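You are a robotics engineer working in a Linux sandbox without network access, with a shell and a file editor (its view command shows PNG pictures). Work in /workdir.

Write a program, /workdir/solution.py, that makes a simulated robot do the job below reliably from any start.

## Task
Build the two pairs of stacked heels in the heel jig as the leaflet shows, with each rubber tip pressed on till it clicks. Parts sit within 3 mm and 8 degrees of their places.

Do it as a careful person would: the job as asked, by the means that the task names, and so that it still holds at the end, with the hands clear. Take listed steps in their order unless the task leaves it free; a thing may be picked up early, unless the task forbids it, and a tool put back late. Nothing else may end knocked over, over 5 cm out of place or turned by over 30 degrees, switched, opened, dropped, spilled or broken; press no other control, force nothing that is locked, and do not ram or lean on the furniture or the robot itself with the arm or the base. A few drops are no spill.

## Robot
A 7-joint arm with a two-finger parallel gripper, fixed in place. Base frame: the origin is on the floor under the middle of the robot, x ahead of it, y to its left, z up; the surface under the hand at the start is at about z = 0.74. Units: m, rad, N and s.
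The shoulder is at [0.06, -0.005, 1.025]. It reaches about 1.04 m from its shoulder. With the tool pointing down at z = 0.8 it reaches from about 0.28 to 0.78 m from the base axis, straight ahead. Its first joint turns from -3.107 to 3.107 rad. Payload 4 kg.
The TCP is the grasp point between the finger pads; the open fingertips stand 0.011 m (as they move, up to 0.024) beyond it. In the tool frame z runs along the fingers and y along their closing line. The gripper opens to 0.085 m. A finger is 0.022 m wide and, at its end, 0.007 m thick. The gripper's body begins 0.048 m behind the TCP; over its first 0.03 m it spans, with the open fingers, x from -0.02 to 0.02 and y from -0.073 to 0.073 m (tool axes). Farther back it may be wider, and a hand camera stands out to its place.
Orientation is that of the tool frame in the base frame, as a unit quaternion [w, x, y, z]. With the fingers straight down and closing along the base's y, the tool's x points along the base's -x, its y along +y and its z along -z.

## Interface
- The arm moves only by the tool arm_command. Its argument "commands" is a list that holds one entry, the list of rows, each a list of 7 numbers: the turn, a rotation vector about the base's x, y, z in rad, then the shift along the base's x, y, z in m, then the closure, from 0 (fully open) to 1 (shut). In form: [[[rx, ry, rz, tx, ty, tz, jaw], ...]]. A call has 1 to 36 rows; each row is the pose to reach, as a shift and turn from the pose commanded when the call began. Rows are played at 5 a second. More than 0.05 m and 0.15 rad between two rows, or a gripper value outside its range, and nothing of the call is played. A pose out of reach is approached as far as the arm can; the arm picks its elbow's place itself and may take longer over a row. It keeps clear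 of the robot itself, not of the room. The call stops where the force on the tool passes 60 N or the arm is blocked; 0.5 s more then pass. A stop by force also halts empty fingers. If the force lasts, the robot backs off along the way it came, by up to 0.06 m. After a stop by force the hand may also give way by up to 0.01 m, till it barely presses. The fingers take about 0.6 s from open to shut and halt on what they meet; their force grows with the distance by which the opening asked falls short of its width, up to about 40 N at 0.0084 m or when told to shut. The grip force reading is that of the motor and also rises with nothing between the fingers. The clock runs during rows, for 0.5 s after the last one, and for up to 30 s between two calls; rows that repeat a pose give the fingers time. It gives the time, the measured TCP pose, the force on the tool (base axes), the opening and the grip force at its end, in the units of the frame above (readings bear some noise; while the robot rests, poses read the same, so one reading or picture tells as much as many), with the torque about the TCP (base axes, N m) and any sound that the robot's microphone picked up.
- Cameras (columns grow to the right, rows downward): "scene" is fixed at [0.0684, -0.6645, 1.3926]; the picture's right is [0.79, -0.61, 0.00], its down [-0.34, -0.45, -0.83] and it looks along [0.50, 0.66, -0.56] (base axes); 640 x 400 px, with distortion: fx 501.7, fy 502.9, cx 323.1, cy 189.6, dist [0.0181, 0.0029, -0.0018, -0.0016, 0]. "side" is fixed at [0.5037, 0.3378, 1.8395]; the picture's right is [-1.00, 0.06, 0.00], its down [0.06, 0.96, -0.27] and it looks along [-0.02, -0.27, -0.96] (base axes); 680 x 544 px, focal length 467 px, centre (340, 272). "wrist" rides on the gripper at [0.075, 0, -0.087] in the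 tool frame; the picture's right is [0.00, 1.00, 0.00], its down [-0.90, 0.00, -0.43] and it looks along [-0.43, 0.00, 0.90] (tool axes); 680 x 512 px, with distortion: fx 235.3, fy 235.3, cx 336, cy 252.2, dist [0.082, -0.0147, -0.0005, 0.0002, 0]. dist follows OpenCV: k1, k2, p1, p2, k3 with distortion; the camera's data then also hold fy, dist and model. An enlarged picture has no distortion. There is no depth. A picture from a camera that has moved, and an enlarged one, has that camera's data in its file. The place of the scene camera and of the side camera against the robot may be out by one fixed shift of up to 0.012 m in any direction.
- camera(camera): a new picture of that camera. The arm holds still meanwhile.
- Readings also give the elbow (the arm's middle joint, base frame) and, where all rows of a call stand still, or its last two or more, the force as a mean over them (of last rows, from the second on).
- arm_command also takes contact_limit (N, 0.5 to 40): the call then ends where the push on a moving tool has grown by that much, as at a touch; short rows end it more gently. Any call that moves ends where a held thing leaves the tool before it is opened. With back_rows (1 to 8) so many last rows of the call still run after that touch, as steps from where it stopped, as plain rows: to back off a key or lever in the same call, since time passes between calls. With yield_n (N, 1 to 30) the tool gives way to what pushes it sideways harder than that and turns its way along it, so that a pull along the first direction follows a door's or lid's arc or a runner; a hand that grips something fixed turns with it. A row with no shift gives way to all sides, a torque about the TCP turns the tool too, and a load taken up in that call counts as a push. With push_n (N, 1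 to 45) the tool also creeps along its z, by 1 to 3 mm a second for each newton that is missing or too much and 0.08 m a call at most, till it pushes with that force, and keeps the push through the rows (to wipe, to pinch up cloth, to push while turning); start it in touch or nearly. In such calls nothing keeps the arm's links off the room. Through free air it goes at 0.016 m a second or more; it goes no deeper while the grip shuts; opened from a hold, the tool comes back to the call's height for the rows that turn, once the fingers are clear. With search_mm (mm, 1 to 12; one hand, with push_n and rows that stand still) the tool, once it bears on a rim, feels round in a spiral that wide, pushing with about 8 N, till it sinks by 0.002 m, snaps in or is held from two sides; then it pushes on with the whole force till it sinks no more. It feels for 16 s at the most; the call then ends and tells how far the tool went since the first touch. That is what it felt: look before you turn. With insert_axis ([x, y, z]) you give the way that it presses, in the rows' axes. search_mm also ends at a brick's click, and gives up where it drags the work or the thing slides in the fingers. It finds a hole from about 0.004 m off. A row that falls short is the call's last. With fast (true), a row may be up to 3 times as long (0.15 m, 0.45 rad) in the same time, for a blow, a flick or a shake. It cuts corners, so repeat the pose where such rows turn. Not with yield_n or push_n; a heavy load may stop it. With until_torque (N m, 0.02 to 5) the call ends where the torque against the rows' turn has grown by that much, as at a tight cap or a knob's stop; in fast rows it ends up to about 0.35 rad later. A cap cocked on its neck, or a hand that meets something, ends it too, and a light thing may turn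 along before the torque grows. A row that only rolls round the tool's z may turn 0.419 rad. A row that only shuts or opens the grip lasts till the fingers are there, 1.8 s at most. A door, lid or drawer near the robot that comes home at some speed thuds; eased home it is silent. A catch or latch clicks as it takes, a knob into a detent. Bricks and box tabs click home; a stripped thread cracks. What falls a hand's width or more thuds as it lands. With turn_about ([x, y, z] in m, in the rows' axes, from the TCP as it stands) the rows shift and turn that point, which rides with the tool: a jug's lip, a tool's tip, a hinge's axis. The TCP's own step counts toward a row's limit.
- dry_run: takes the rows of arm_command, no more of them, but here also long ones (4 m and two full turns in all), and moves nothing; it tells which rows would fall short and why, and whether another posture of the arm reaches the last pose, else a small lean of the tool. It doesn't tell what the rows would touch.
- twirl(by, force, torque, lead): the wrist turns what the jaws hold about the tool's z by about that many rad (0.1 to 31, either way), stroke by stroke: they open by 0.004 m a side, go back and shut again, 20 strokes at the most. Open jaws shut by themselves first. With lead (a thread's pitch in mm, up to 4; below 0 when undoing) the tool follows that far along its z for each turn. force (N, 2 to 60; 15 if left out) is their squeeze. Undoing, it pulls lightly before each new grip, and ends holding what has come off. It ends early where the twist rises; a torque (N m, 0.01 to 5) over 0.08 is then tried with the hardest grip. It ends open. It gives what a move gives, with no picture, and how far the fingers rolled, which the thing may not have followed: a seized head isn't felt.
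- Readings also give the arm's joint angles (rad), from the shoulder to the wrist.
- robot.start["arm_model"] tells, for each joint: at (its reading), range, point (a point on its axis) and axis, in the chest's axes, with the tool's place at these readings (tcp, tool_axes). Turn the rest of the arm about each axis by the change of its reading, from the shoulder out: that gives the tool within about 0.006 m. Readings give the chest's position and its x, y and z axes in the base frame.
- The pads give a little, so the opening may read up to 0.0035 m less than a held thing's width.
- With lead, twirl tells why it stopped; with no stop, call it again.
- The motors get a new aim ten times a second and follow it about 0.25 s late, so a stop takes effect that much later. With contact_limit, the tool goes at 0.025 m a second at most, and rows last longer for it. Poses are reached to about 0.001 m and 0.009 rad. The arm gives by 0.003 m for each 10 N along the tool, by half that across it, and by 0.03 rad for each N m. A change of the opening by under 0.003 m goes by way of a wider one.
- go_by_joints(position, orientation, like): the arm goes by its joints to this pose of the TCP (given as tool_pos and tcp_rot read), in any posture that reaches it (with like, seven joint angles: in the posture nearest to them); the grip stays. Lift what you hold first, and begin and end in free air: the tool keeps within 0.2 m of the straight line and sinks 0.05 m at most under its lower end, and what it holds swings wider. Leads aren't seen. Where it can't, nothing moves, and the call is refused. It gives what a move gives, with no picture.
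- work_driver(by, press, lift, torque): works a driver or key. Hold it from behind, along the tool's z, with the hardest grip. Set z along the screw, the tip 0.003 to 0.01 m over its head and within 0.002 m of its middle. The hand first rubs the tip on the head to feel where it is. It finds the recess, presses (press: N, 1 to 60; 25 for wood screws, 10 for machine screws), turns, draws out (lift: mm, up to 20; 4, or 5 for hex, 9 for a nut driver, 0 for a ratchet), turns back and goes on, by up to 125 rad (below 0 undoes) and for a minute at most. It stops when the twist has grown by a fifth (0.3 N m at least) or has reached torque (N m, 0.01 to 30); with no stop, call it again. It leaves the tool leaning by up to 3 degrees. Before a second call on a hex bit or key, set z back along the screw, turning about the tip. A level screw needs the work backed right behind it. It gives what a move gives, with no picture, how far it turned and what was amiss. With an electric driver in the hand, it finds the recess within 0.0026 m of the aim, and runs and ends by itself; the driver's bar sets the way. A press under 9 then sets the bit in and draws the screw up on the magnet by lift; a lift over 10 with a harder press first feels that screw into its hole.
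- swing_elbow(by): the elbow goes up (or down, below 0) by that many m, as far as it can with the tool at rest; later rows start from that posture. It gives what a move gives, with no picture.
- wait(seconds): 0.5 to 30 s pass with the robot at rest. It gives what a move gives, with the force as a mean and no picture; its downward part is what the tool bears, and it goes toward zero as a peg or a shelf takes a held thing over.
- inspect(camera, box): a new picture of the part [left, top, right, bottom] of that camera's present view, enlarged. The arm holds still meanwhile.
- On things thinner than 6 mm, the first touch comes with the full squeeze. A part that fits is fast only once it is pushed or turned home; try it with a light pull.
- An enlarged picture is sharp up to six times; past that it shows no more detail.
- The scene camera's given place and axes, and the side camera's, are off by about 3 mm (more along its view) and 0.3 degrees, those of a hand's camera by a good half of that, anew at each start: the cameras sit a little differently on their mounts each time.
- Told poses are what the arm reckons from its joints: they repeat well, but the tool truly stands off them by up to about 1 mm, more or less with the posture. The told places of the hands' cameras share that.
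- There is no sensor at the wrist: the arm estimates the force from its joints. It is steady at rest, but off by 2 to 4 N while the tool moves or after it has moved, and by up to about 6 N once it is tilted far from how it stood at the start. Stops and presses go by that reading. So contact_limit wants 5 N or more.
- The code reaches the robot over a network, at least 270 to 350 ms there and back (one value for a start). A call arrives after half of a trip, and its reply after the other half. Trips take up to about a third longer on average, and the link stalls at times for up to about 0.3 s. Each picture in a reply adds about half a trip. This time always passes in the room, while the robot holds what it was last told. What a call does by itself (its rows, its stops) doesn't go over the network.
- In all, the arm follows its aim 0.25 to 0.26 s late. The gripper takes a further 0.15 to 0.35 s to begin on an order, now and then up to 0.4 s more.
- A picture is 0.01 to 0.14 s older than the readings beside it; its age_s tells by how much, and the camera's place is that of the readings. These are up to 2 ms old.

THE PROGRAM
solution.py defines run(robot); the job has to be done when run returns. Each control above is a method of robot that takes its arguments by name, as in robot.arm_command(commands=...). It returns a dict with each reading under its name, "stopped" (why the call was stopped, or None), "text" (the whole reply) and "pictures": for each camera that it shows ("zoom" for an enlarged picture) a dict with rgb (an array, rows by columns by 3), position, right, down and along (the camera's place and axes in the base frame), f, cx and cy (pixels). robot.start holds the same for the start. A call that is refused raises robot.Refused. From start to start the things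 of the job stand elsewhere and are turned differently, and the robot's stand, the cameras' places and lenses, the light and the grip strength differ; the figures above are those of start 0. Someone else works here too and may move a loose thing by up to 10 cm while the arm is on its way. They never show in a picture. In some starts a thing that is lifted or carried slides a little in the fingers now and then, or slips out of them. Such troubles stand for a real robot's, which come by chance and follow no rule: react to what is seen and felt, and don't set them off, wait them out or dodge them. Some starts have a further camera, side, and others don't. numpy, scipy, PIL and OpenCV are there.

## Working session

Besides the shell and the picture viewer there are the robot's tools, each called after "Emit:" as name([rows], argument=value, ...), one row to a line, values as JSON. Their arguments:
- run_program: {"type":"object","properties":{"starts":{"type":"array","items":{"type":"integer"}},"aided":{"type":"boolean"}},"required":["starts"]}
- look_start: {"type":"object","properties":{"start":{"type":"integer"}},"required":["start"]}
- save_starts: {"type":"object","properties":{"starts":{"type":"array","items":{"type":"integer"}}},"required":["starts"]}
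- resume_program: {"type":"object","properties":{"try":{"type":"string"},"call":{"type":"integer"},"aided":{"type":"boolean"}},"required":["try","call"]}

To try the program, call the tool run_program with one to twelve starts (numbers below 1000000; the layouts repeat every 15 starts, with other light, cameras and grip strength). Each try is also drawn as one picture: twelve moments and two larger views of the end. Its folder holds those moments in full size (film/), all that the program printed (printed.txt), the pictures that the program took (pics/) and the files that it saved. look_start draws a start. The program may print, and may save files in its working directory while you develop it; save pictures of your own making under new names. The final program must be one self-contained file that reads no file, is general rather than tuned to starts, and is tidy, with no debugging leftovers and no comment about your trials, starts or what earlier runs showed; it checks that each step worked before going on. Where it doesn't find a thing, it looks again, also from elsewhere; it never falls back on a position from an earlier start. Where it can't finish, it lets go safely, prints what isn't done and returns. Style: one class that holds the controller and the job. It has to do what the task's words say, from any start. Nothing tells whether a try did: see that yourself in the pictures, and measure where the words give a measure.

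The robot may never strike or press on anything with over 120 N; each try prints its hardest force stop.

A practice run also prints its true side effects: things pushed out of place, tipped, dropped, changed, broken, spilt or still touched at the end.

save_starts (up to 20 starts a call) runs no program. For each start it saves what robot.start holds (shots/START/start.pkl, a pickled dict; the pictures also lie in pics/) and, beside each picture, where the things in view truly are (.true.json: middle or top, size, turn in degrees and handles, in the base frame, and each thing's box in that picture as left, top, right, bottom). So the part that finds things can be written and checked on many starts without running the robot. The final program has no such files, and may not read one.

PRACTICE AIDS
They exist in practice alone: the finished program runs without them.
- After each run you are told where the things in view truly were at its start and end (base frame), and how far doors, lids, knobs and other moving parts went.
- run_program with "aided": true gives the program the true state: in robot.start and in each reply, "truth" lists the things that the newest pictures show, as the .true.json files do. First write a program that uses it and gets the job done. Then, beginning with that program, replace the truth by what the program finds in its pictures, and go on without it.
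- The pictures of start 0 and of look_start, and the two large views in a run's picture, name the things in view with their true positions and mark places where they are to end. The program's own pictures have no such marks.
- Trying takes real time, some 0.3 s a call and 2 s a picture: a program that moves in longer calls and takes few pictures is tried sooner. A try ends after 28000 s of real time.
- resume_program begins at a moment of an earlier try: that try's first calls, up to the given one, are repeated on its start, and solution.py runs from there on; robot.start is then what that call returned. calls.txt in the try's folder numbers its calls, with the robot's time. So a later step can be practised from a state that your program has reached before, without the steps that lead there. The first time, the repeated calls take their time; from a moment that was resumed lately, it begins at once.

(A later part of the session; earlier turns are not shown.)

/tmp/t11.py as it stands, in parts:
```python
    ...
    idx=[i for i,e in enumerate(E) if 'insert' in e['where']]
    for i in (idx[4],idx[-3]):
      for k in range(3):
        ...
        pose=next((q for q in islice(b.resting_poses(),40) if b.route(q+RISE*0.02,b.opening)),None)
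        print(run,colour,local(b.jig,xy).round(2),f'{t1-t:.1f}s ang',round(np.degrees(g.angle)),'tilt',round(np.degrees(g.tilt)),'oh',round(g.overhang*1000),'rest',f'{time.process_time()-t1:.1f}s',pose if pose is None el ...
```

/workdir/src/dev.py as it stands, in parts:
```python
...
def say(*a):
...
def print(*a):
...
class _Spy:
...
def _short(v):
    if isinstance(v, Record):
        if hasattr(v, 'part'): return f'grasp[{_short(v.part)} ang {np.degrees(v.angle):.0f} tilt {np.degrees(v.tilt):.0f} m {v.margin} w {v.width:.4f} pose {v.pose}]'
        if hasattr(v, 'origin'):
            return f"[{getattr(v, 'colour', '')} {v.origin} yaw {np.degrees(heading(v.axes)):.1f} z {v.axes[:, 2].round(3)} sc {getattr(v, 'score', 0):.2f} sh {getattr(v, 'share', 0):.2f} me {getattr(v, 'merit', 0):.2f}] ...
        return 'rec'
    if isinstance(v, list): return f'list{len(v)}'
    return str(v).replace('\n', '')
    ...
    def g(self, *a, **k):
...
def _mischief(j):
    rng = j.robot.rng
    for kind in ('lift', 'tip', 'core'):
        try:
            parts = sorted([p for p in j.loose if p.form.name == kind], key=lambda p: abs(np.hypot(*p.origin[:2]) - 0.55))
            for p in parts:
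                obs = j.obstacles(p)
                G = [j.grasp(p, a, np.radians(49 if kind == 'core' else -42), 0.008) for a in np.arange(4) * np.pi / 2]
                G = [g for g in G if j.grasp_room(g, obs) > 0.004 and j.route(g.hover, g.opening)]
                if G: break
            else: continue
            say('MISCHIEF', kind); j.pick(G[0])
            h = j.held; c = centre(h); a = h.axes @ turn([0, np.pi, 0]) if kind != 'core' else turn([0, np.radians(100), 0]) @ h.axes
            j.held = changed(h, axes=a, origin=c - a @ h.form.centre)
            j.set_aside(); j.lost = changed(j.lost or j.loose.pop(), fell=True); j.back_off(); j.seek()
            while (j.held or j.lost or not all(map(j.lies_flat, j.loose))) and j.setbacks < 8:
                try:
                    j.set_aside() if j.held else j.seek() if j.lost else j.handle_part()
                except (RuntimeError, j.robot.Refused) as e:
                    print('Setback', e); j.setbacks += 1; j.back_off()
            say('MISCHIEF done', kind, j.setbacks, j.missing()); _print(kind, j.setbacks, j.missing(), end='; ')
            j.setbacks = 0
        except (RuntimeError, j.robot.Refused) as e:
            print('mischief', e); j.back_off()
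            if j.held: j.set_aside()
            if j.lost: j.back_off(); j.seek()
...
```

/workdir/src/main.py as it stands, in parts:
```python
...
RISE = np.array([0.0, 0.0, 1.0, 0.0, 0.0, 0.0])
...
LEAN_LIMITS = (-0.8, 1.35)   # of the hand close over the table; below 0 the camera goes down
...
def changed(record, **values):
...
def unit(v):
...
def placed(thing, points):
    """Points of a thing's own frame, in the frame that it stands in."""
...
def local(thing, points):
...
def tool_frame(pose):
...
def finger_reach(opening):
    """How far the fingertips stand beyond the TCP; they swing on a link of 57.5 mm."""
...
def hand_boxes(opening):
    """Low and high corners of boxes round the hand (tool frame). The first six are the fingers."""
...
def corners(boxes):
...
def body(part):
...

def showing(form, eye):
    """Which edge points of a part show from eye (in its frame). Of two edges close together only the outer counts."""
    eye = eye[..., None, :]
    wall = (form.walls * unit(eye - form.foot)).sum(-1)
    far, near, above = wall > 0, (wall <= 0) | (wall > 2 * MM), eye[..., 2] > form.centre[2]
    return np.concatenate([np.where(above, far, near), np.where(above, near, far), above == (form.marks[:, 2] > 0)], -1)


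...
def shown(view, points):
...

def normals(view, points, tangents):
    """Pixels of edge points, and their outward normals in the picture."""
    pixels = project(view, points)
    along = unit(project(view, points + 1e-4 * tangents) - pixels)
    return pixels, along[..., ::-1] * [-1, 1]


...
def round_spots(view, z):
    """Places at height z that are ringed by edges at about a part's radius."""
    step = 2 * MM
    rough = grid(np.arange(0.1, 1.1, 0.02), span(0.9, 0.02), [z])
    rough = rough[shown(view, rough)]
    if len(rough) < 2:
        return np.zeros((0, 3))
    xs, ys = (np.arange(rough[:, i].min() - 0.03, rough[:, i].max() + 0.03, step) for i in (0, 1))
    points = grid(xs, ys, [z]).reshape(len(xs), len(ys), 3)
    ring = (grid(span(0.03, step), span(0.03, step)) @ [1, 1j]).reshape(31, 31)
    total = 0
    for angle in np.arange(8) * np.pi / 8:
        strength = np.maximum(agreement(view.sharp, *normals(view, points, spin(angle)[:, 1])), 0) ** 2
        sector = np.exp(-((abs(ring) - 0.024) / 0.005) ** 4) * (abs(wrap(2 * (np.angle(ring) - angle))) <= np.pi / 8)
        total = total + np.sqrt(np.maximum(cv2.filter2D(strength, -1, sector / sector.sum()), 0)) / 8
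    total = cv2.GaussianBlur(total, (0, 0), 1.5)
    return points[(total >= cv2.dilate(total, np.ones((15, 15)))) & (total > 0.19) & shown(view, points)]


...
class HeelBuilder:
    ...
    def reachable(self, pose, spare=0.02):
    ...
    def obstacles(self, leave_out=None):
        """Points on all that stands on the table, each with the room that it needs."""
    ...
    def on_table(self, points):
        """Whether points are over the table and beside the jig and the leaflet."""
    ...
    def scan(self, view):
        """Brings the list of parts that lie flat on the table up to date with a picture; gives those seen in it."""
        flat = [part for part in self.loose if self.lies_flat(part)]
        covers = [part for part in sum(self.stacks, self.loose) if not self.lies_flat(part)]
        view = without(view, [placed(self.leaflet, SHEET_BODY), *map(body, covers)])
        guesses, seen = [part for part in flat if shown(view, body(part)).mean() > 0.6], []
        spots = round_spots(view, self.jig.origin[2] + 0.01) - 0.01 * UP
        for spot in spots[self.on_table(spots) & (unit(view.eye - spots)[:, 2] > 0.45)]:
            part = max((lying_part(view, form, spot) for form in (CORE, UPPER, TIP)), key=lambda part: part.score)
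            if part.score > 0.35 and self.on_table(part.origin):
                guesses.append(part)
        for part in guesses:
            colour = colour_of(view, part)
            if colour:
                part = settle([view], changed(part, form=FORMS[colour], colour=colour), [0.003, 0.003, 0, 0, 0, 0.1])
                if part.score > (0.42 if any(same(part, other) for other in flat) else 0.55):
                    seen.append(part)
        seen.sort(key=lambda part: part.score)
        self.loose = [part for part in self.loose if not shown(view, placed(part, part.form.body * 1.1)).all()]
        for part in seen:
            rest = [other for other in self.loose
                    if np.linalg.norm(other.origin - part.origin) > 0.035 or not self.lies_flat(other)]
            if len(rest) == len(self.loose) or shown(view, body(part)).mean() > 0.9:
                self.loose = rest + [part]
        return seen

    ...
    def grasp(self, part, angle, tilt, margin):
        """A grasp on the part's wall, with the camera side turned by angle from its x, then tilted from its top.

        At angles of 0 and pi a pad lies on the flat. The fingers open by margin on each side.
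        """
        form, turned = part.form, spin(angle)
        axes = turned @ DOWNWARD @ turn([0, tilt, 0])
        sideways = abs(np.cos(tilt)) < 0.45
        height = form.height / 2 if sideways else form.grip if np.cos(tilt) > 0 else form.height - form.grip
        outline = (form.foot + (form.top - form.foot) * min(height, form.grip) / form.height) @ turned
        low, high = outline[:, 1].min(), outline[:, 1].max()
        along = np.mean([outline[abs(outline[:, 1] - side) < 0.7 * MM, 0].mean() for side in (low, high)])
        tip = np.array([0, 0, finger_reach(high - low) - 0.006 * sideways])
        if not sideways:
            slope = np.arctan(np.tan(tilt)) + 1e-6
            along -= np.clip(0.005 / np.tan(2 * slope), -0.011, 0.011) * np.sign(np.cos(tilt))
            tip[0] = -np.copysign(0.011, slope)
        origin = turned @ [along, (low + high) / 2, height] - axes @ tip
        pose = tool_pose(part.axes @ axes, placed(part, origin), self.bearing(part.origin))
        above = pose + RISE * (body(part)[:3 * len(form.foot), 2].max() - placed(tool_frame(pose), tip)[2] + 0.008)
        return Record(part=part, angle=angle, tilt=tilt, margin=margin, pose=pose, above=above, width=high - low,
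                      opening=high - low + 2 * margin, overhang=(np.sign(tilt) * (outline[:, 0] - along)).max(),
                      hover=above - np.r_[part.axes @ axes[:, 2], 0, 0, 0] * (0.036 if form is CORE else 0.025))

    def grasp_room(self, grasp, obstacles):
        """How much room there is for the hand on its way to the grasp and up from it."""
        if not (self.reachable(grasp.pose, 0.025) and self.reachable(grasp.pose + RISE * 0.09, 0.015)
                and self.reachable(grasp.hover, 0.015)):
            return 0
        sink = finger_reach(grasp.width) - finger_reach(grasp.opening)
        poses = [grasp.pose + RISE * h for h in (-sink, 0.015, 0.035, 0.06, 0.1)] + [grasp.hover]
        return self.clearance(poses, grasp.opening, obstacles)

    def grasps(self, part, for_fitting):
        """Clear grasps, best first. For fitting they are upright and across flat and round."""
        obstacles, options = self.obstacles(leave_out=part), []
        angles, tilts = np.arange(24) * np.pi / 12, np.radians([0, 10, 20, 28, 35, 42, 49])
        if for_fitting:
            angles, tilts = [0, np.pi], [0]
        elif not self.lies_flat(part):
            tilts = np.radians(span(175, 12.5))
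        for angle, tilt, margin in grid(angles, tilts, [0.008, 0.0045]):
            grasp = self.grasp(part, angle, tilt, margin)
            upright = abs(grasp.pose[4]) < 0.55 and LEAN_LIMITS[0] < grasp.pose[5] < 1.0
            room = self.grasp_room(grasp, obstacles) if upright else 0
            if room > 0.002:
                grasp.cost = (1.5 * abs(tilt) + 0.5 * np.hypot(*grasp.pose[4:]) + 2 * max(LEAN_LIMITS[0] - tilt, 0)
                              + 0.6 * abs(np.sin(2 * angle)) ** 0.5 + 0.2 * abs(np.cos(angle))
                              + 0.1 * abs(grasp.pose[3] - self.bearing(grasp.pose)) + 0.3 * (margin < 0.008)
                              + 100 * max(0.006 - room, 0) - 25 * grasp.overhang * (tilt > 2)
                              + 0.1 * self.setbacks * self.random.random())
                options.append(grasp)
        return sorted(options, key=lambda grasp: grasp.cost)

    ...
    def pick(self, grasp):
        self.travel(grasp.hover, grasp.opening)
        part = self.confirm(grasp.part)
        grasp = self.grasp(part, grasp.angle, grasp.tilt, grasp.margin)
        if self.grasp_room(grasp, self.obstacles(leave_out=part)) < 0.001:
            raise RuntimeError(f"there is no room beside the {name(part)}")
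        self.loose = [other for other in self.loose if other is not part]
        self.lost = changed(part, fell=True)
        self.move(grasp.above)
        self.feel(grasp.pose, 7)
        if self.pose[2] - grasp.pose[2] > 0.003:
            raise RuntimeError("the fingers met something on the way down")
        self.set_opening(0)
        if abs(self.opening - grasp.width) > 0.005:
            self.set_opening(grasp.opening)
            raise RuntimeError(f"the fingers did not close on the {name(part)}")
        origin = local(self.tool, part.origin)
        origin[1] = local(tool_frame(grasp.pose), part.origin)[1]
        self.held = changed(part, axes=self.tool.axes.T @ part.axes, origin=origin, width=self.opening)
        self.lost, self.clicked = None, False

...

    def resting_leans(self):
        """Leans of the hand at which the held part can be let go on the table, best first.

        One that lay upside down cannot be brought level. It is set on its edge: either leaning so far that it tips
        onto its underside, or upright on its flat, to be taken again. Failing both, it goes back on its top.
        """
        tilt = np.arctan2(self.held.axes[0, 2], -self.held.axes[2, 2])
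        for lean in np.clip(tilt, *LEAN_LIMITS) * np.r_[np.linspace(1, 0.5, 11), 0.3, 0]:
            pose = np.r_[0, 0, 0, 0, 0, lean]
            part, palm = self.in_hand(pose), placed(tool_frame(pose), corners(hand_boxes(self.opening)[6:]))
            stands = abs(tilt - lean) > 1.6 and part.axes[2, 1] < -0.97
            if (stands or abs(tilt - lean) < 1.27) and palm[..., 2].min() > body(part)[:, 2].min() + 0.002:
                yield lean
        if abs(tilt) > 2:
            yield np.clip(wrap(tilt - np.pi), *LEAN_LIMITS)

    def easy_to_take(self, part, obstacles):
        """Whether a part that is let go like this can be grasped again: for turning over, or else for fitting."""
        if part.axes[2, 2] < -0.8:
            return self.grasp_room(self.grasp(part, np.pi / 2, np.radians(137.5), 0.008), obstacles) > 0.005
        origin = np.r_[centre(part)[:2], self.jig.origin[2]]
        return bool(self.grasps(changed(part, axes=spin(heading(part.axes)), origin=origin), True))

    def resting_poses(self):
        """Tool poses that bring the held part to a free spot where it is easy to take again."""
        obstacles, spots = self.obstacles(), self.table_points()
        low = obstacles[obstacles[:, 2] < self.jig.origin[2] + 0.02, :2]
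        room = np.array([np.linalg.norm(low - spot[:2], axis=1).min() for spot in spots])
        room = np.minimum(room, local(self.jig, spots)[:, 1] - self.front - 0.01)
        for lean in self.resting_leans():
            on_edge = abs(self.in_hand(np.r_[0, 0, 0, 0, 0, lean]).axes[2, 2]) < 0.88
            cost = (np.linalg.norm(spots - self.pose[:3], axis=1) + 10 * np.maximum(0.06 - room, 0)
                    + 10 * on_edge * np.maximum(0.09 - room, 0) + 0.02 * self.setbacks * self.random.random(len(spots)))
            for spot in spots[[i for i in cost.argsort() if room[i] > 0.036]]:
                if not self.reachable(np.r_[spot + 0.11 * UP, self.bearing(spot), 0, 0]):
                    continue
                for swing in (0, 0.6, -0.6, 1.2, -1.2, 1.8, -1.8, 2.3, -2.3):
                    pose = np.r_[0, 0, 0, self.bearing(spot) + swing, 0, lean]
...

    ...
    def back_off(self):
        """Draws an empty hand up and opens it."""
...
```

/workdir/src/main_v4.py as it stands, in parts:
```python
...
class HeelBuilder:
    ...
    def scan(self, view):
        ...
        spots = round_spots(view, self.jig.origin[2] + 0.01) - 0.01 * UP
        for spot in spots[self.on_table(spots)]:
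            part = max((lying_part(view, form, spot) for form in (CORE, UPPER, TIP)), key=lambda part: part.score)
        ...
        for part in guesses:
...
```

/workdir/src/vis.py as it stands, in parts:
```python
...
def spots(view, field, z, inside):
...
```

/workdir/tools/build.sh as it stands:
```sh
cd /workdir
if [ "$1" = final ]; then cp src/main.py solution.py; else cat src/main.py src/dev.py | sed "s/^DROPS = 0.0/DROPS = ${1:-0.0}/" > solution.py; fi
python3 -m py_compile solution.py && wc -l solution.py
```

```bash
cd /workdir && for r in 015_start22 015_start24 015_start18 015_start26; do echo == $r; grep -n "PRINT [Sm]\|MISCHIEF\|>> unwind\|>> survey" runs/$r/log.txt | cut -c1-215 | sed 's/ sc .* me [0-9.]*\]/]/' ; done
```

```text
== 015_start22
29:>> survey
67:MISCHIEF lift
74:PRINT mischief the grey lift is not where it was
89:MISCHIEF tip
96:PRINT mischief the rubber tip is not where it was
111:MISCHIEF core
206:MISCHIEF done core 1 []
== 015_start24
29:>> survey
67:MISCHIEF lift
75:PRINT mischief the orange lift is not where it was
90:MISCHIEF tip
118:>> unwind
192:MISCHIEF done tip 1 []
193:MISCHIEF core
260:MISCHIEF done core 1 []
== 015_start18
29:>> survey
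67:MISCHIEF lift
178:MISCHIEF done lift 2 ['rubber']
179:MISCHIEF tip
275:MISCHIEF done tip 1 ['rubber']
276:MISCHIEF core
284:PRINT mischief the red core is not where it was
== 015_start26
29:>> survey
67:MISCHIEF lift
162:MISCHIEF done lift 1 []
163:MISCHIEF tip
301:MISCHIEF done tip 2 []
302:MISCHIEF core
371:MISCHIEF done core 1 []
```

```bash
cd /workdir && grep -n "<< scan\|>> confirm" runs/015_start18/log.txt | sed -n 5,9p | cut -c1-150; grep -n "<< scan\|>> confirm" runs/015_start27/log.txt | sed -n 5,9p | cut -c1-150; sed -n 276,286p runs/015_start18/log.txt | cut -c1-240; sed -n 574,582p runs/015_start27/log.txt | cut -c1-260
```

```text
49:<< scan cpu 1.9 (16, [])
71:>> confirm [orange [0.4539 0.3659 0.74  ] yaw 6.5 z [0. 0. 1.] sc 0.94 sh 0.99 me 0.00]
74:<< scan cpu 0.8 (15, ['rubber'])
111:<< scan cpu 0.5 (15, ['rubber'])
113:<< scan cpu 1.2 (15, ['rubber'])
49:<< scan cpu 1.8 (16, [])
70:>> confirm [brown [ 0.4566 -0.3202  0.74  ] yaw 178.8 z [0. 0. 1.] sc 0.86 sh 0.91 me 0.00]
73:<< scan cpu 0.4 (15, ['cream'])
116:<< scan cpu 1.0 (15, ['cream'])
118:<< scan cpu 1.0 (15, ['cream'])
MISCHIEF core
>> pick grasp[[red [ 0.5549 -0.2466  0.74  ] yaw 104.0 z [-0.  0.  1.] sc 0.60 sh 0.63 me 0.00] ang 180 tilt 49 m 0.008 w 0.0525 pose [ 0.5563 -0.2384  0.7778 -1.3265  0.      0.8552]]
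#132 t=394.0 arm_command (23, [-0.0973, -1.0948, -2.2884, 0.2832, -0.6656, -0.0194, 0.196]) {} p [0.5495, -0.2118, 0.8991] F [-0.5, 0.9, -3.7] w 0.0687 0.0 q [0.38, 0.69, 0.51, 1.9, 0.97, 0.63, -2.14]  
#133 t=395.6 arm_command (4, [0.0, 0.0, 0.0, 0.0, -0.0, -0.0749, 0.196]) {} p [0.5493, -0.212, 0.8246] F [1.0, 1.3, -1.3] w 0.0687 0.0 q [0.42, 0.88, 0.58, 1.92, 1.04, 0.46, -2.35]  
>> confirm [red [ 0.5549 -0.2466  0.74  ] yaw 104.0 z [-0.  0.  1.] sc 0.60 sh 0.63 me 0.00]
#134 t=395.6 picture 41
>> scan rec
<< scan cpu 0.3 (15, ['rubber'])
PRINT mischief the red core is not where it was
>> back_off
#135 t=397.7 arm_command (3, [-0.0, 0.0, 0.0, 0.0, 0.0, 0.0404, 0.196]) {} p [0.5494, -0.2124, 0.8657] F [1.0, -0.6, -3.3] w 0.0687 0.0 q [0.4, 0.77, 0.55, 1.92, 1.0, 0.55, -2.23]  
<< seek cpu 34.2 None
>> pick grasp[[rubber [0.6119 0.3968 0.7609] yaw -54.2 z [ 0.811  0.584 -0.036] sc 0.80 sh 0.81 me 0.80] ang 90 tilt 88 m 0.008 w 0.0427 pose [ 0.6164  0.4001  0.7714  0.6241  0.0019 -0.0799]]
#277 t=869.7 arm_command (10, [-0.06, 0.0621, -0.2447, 0.1612, -0.0329, -0.1031, 0.3111]) {} p [0.6184, 0.4013, 0.8343] F [-1.4, -0.3, 2.2] w 0.0588 0.0 q [0.67, 1.25, 0.3, 0.38, -0.27, 1.61, 0.07]  
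>> confirm [rubber [0.6119 0.3968 0.7609] yaw -54.2 z [ 0.811  0.584 -0.036] sc 0.80 sh 0.81 me 0.80]
#278 t=869.7 picture 90
<< confirm cpu 0.1 [rubber [0.6121 0.397  0.7609] yaw -54.2 z [ 0.81   0.585 -0.039] sc 0.79 sh 0.78 me 0.80]
PRINT Setback there is no room beside the rubber tip
>> back_off
#279 t=871.5 arm_command (2, [0.0, -0.0, -0.0, 0.0, 0.0, 0.0307, 0.3111]) {} p [0.6181, 0.4011, 0.8647] F [-0.8, -0.2, 1.8] w 0.0588 0.0 q [0.66, 1.24, 0.29, 0.3, -0.27, 1.7, 0.05]  
```

```bash
cd /workdir && python3 - <<'EOF'
p='src/main.py'; s=open(p).read()
def rep(a,b,n=1):
    global s
    assert s.count(a)==n,(s.count(a),a)
    s=s.replace(a,b)
rep('''def normals(view, points, tangents):''','''def shown_from_above(view, points):
    return shown(view, points) & (unit(view.eye - points)[..., 2] > 0.45)


def normals(view, points, tangents):''')
rep('''[part for part in flat if shown(view, body(part)).mean() > 0.6], []''','''[part for part in flat if shown_from_above(view, body(part)).mean() > 0.6], []''')
rep('''        for spot in spots[self.on_table(spots) & (unit(view.eye - spots)[:, 2] > 0.45)]:''','''        for spot in spots[self.on_table(spots)]:''')
rep('''    rough = rough[shown(view, rough)]''','''    rough = rough[shown_from_above(view, rough)]''')
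rep('''    return points[(total >= cv2.dilate(total, np.ones((15, 15)))) & (total > 0.19) & shown(view, points)]''',
    '''    return points[(total >= cv2.dilate(total, np.ones((15, 15)))) & (total > 0.19) & shown_from_above(view, points)]''')
rep('''if not shown(view, placed(part, part.form.body * 1.1)).all()]''','''if not shown_from_above(view, placed(part, part.form.body * 1.1)).all()]''')
rep('''        return Record(part=part, angle=angle, tilt=tilt, margin=margin, pose=pose, above=above, width=high - low,
                      opening=high - low + 2 * margin, overhang=(np.sign(tilt) * (outline[:, 0] - along)).max(),
''','''        held = changed(part, axes=axes.T, origin=-origin @ axes, width=high - low)
        return Record(part=part, angle=angle, tilt=tilt, margin=margin, pose=pose, above=above, held=held,
                      opening=held.width + 2 * margin,
''')
rep('''    def grasp_room(self, grasp, obstacles):
        """How much room there is for the hand on its way to the grasp and up from it."""
        if not (self.reachable(grasp.pose, 0.025) and self.reachable(grasp.pose + RISE * 0.09, 0.015)
                and self.reachable(grasp.hover, 0.015)):
            return 0
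        sink = finger_reach(grasp.width) - finger_reach(grasp.opening)
''','''    def grasp_room(self, grasp, obstacles, spare):
        """How much room there is for the hand on its way to the grasp and up from it, with some reach to spare."""
        if not (self.reachable(grasp.pose, spare + 0.01) and self.reachable(grasp.pose + RISE * 0.09, spare)
                and self.reachable(grasp.hover, spare)):
            return 0
        sink = finger_reach(grasp.held.width) - finger_reach(grasp.opening)
''')
rep('''self.grasp_room(grasp, obstacles) if upright else 0''','''self.grasp_room(grasp, obstacles, 0.015) if upright else 0''')
rep('''                              + 100 * max(0.006 - room, 0) - 25 * grasp.overhang * (tilt > 2)
''','''                              + 100 * max(0.006 - room, 0) + 3 * (abs(tilt) > 1 and not righting_leans(grasp.held))
''')
rep('''self.obstacles(leave_out=part)) < 0.001:''','''self.obstacles(leave_out=part), 0.005) < 0.001:''')
rep('''        if abs(self.opening - grasp.width) > 0.005:''','''        if abs(self.opening - grasp.held.width) > 0.005:''')
rep('''        origin[1] = local(tool_frame(grasp.pose), part.origin)[1]
''','''        origin[1] = grasp.held.origin[1]
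''')
old=s[s.index('    def resting_leans(self):'):s.index('    def easy_to_take(')]
s=s.replace(old,'')
rep('''def showing(form, eye):''','''def righting_leans(held):
    """Leans of the hand, best first, at which a held part that is let go on the table comes down on its underside.

    One that lay upside down cannot be brought level. It is set on its edge: either leaning so far that it tips
    over the right way, or upright on its flat, to be taken again. In between, it might fall either way.
    """
    leans, tilt = [], np.arctan2(held.axes[0, 2], -held.axes[2, 2])
    for lean in np.clip(tilt, *LEAN_LIMITS) * np.r_[np.linspace(1, 0.5, 11), 0.3, 0]:
        up = tool_frame(np.r_[0, 0, 0, 0, 0, lean]).axes[2]
        stands = abs(tilt - lean) > 1.6 and up @ held.axes[:, 1] < -0.97
        free = (corners(hand_boxes(held.width)[6:]) @ up).min() > (body(held) @ up).min() + 0.002
        if free and (stands or abs(tilt - lean) < 1.27):
            leans.append(lean)
    return leans


def showing(form, eye):''')
rep('''np.radians(137.5), 0.008), obstacles) > 0.005''','''np.radians(137.5), 0.008), obstacles, 0.025) > 0.008''')
rep('''        """Tool poses that bring the held part to a free spot where it is easy to take again."""
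''','''        """Tool poses that bring the held part to a free spot where it is easy to take again.

        One that is upside down and cannot be righted from this grasp goes back on its top.
        """
''')
rep('''        for lean in self.resting_leans():
''','''        as_it_lay = np.arctan2(-self.held.axes[0, 2], self.held.axes[2, 2])
        for lean in righting_leans(self.held) + [np.clip(as_it_lay, *LEAN_LIMITS)] * (abs(as_it_lay) < 1.2):
''')
open(p,'w').write(s)
p='src/dev.py'; s=open(p).read()
rep("w {v.width:.4f}","w {v.held.width:.4f}")
rep("j.grasp_room(g, obs) > 0.004","j.grasp_room(g, obs, 0.015) > 0.004")
rep("say('MISCHIEF', kind); j.pick(G[0])","say('MISCHIEF', kind); j.confirm = lambda p: p; j.pick(G[0]); del j.confirm")
rep("            print('mischief', e); j.back_off()","            print('mischief', e); j.back_off(); vars(j).pop('confirm', None)")
open(p,'w').write(s)
s=open('/tmp/t11.py').read().replace("g.width","g.held.width").replace("'oh',round(g.overhang*1000),","").replace("idx[4],idx[-3]","idx[min(4,len(idx)-1)],idx[max(-3,-len(idx))]"); open('/tmp/t11.py','w').write(s)
EOF
awk 'length>120' src/main.py
export OMP_NUM_THREADS=1; (python3 /tmp/t11.py 1 012_start4 012_start1 012_start10 > /tmp/a1.txt 2>&1 &  python3 /tmp/t11.py 2 012_start14 012_start2 012_start7 > /tmp/a2.txt 2>&1; wait); cat /tmp/a1.txt /tmp/a2.txt
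```

```text
        self.loose = [part for part in self.loose if not shown_from_above(view, placed(part, part.form.body * 1.1)).all()]
Traceback (most recent call last):
  File "/tmp/t11.py", line 21, in <module>
    pose=next((q for q in islice(b.resting_poses(),40) if b.route(q+RISE*0.02,b.opening)),None)
  File "/tmp/t11.py", line 21, in <genexpr>
    pose=next((q for q in islice(b.resting_poses(),40) if b.route(q+RISE*0.02,b.opening)),None)
                          ~~~~~~^^^^^^^^^^^^^^^^^^^^^^
  File "/workdir/src/main.py", line 1058, in resting_poses
    for lean in righting_leans(self.held) + [np.clip(as_it_lay, *LEAN_LIMITS)] * (abs(as_it_lay) < 1.2):
                                            ~~~~~~~~~~~~~~~~~~~~~~~~~~~~~~~~~~~^~~~~~~~~~~~~~~~~~~~~~~~
TypeError: can't multiply sequence by non-int of type 'numpy.bool'
Traceback (most recent call last):
  File "/tmp/t11.py", line 21, in <module>
    pose=next((q for q in islice(b.resting_poses(),40) if b.route(q+RISE*0.02,b.opening)),None)
  File "/tmp/t11.py", line 21, in <genexpr>
    pose=next((q for q in islice(b.resting_poses(),40) if b.route(q+RISE*0.02,b.opening)),None)
                          ~~~~~~^^^^^^^^^^^^^^^^^^^^^^
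  File "/workdir/src/main.py", line 1058, in resting_poses
    for lean in righting_leans(self.held) + [np.clip(as_it_lay, *LEAN_LIMITS)] * (abs(as_it_lay) < 1.2):
                                            ~~~~~~~~~~~~~~~~~~~~~~~~~~~~~~~~~~~^~~~~~~~~~~~~~~~~~~~~~~~
TypeError: can't multiply sequence by non-int of type 'numpy.bool'
```

```bash
cd /workdir && python3 - <<'EOF'
p='src/main.py'; s=open(p).read()
def rep(a,b,n=1):
    global s
    assert s.count(a)==n,(s.count(a),a)
    s=s.replace(a,b)
rep('''        as_it_lay = np.arctan2(-self.held.axes[0, 2], self.held.axes[2, 2])
        for lean in righting_leans(self.held) + [np.clip(as_it_lay, *LEAN_LIMITS)] * (abs(as_it_lay) < 1.2):
''','''        leans = righting_leans(self.held)
        if self.held.axes[2, 2] > 0.4:
            leans.append(np.clip(-np.arcsin(self.held.axes[0, 2]), *LEAN_LIMITS))
        for lean in leans:
''')
rep('''        self.loose = [part for part in self.loose if not shown_from_above(view, placed(part, part.form.body * 1.1)).all()]
''','''        self.loose = [part for part in self.loose
                      if not shown_from_above(view, placed(part, part.form.body * 1.1)).all()]
''')
open(p,'w').write(s)
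EOF
awk 'length>120' src/main.py
export OMP_NUM_THREADS=1; (python3 /tmp/t11.py 1 012_start4 012_start1 012_start10 > /tmp/a1.txt 2>&1 &  python3 /tmp/t11.py 2 012_start14 012_start2 012_start7 > /tmp/a2.txt 2>&1; wait); cat /tmp/a1.txt /tmp/a2.txt
```

```text
012_start4 orange [ 0.13 -0.1   0.  ] 2.0s ang 180 tilt 138 rest 0.4s [ 0.63 -0.37  0.76 -0.58  0.    1.15] tilt 72
012_start4 orange [ 0.14 -0.12  0.  ] 2.0s ang 270 tilt 138 rest 0.4s [ 0.63 -0.37  0.77 -0.58  0.    1.22] tilt 68
012_start4 orange [ 0.13 -0.12  0.  ] 2.0s ang 270 tilt 138 rest 0.5s [ 0.63 -0.37  0.77 -0.58  0.    1.22] tilt 68
012_start4 rubber [ 0.24 -0.06  0.  ] 2.0s ang 180 tilt 138 rest 0.2s [ 0.46 -0.3   0.76 -0.01  0.    1.15] tilt 72
012_start4 rubber [ 0.02 -0.13  0.  ] 2.5s ang 0 tilt 138 rest 0.2s [ 0.44 -0.09  0.76  1.03  0.    1.15] tilt 72
012_start4 rubber [ 0.23 -0.1   0.  ] 2.2s ang 0 tilt 138 rest 0.2s [ 0.44 -0.28  0.76  0.    0.    1.15] tilt 72
012_start1 orange [ 0.06 -0.08  0.  ] 1.5s ang 270 tilt 138 rest 0.6s [ 0.58 -0.23  0.77  0.21  0.    1.22] tilt 68
012_start1 orange [ 0.21 -0.15  0.  ] 1.8s ang 270 tilt 138 rest 0.4s [ 0.55 -0.26  0.77  0.14  0.    1.22] tilt 68
012_start1 orange [-0.02 -0.14  0.  ] 2.1s ang 270 tilt 138 rest 0.3s [0.46 0.07 0.77 1.43 0.   1.22] tilt 68
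012_start1 rubber [ 0.18 -0.1   0.  ] 2.5s ang 0 tilt 138 rest 0.2s [ 0.45 -0.2   0.76  0.79  0.    1.15] tilt 72
012_start1 rubber [ 0.17 -0.1   0.  ] 2.5s ang 90 tilt 138 rest 0.2s [ 0.44 -0.18  0.76  0.19  0.    0.74] tilt 95
012_start1 rubber [ 0.13 -0.14  0.  ] 1.6s ang 90 tilt 162 rest 0.2s [ 0.45 -0.2   0.76  0.79  0.    1.08] tilt 101
012_start10 cream [-0.15 -0.14  0.  ] 2.2s ang 90 tilt 138 rest 0.3s [0.59 0.27 0.76 0.48 0.   0.74] tilt 95
012_start10 cream [-0.25 -0.09  0.  ] 2.0s ang 90 tilt 150 rest 0.3s [0.59 0.28 0.76 0.5  0.   1.01] tilt 92
012_start10 cream [ 0.2  -0.11  0.  ] 2.1s ang 90 tilt 138 rest 0.3s [ 0.5  -0.22  0.76 -0.47  0.    0.74] tilt 95
012_start10 rubber [-0.24 -0.09  0.  ] 2.2s ang 90 tilt 150 rest 0.3s [0.57 0.28 0.76 0.52 0.   1.01] tilt 92
012_start10 rubber [ 0.08 -0.13  0.  ] 2.5s ang 180 tilt 138 rest 0.2s [ 0.49 -0.1   0.76  1.03  0.    1.15] tilt 72
012_start10 rubber [-0.14 -0.08  0.  ] 1.3s ang 45 tilt 138 rest 0.2s [0.49 0.13 0.77 0.93 0.   1.15] tilt 72
012_start14 black [ 0.16 -0.14  0.  ] 2.1s ang 90 tilt 138 rest 0.3s [ 0.43 -0.25  0.76  0.04  0.    1.15] tilt 72
012_start14 black [-0.22 -0.13  0.  ] 1.9s ang 270 tilt 138 rest 0.3s [0.51 0.38 0.78 0.71 0.   1.28] tilt 64
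012_start14 black [ 0.23 -0.09  0.  ] 1.8s ang 90 tilt 138 rest 0.3s [ 0.49 -0.3   0.76  0.03  0.    1.15] tilt 72
012_start14 red [ 0.21 -0.11  0.  ] 1.8s ang 90 tilt 150 rest 0.3s [ 0.43 -0.25  0.76  0.04  0.    1.01] tilt 92
012_start14 red [ 0.18 -0.11  0.  ] 1.9s ang 90 tilt 138 rest 0.4s [ 0.43 -0.25  0.76  0.04  0.    1.15] tilt 72
012_start14 red [ 0.06 -0.08  0.  ] 1.9s ang 150 tilt 138 rest 0.9s [ 0.44 -0.27  0.78  0.64  0.    1.28] tilt 64
012_start2 cream [ 0.1  -0.12  0.  ] 2.0s ang 90 tilt 138 rest 0.3s [ 0.53 -0.18  0.76 -0.36  0.    0.74] tilt 95
012_start2 cream [-0.23 -0.09  0.  ] 1.3s ang 90 tilt 138 rest 0.4s [0.62 0.34 0.76 0.55 0.   0.74] tilt 95
012_start2 cream [-0.05 -0.13  0.  ] 2.3s ang 0 tilt 138 rest 0.3s [0.54 0.02 0.76 0.68 0.   1.15] tilt 72
012_start2 rubber [-0.16 -0.1   0.  ] 2.1s ang 90 tilt 138 rest 0.2s [0.55 0.19 0.76 0.39 0.   0.74] tilt 95
012_start2 rubber [-0.24 -0.08  0.  ] 2.0s ang 90 tilt 138 rest 0.2s [0.59 0.22 0.76 0.4  0.   0.74] tilt 95
012_start2 rubber [-0.02 -0.11  0.  ] 2.7s ang 270 tilt 138 rest 0.2s [ 0.53 -0.01  0.77  0.62  0.    1.22] tilt 68
012_start7 cream [ 0.13 -0.1   0.  ] 2.3s ang 270 tilt 138 rest 0.3s [ 0.49 -0.06  0.77  1.1   0.    1.22] tilt 68
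012_start7 cream [ 0.14 -0.15  0.  ] 1.9s ang 0 tilt 138 rest 0.3s [ 0.49 -0.06  0.76  1.1   0.    1.15] tilt 72
012_start7 cream [-0.25 -0.08  0.  ] 1.9s ang 90 tilt 138 rest 0.3s [0.6  0.37 0.77 0.6  0.   0.74] tilt 95
012_start7 rubber [-0.22 -0.06  0.  ] 1.9s ang 180 tilt 138 rest 0.2s [0.5  0.34 0.76 0.66 0.   1.15] tilt 72
012_start7 rubber [-0.09 -0.15  0.  ] 2.5s ang 180 tilt 138 rest 0.2s [0.49 0.2  0.76 1.05 0.   1.15] tilt 72
012_start7 rubber [-0.07 -0.1   0.  ] 2.4s ang 270 tilt 138 rest 0.7s [ 0.48  0.16  0.77 -0.26  0.    1.22] tilt 68
```

```bash
cd /workdir && sh tools/build.sh 0.25; cat tools/stats.py | head -40; ls runs/015_start15
```

```text
1348 solution.py
import sys,re,glob,numpy as np,collections
np.set_printoptions(precision=2,suppress=True,linewidth=200)
S=collections.defaultdict(list); H=collections.defaultdict(list); retries=[]; snaps=collections.Counter()
for f in sorted(glob.glob(f'/workdir/runs/{sys.argv[1]}_start*/log.txt')):
    n=0
    for l in open(f):
        m=re.match(r'\s+seated (\w+) (\w+) ([\d.-]+) ([\d.]+) \[(.*?)\]',l)
        if m: S[m[1]].append([float(m[3]),float(m[4]),*map(float,m[5].split()[:2]),m[2]==m[1].replace('rubber','black')])
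        m=re.match(r"<< check_hold .*?\[(\w+) .* sh ([\d.]+)\]', 'in hand', '\[\w+ \[(.*?)\] yaw ([\d.-]+) z \[(.*?)\]",l)
        if m: H[m[1]].append([float(m[2]),*np.array(m[3].split(),float)*1000,(float(m[4])+90)%180-90,*np.degrees(np.array(m[5].split(),float))]); n+=1
        if l.startswith('>> fit'): n=0
        if l.startswith('<< fit') and n>1: retries.append((f.split('/')[-2],n))
        if 'HEARD' in l: snaps[(re.search(r"\{.*?\}",l)[0],l.split('HEARD')[1].split('STOP')[0].strip())]+=1
for D in (S,H):
    for k,v in D.items(): v=np.array(v); print(k,len(v),v.min(0),np.median(v,0),v.max(0))
print(retries); print(snaps)
calls.txt
film
film.png
log.txt
pics
pics.pkl
printed.txt
solution.py
```

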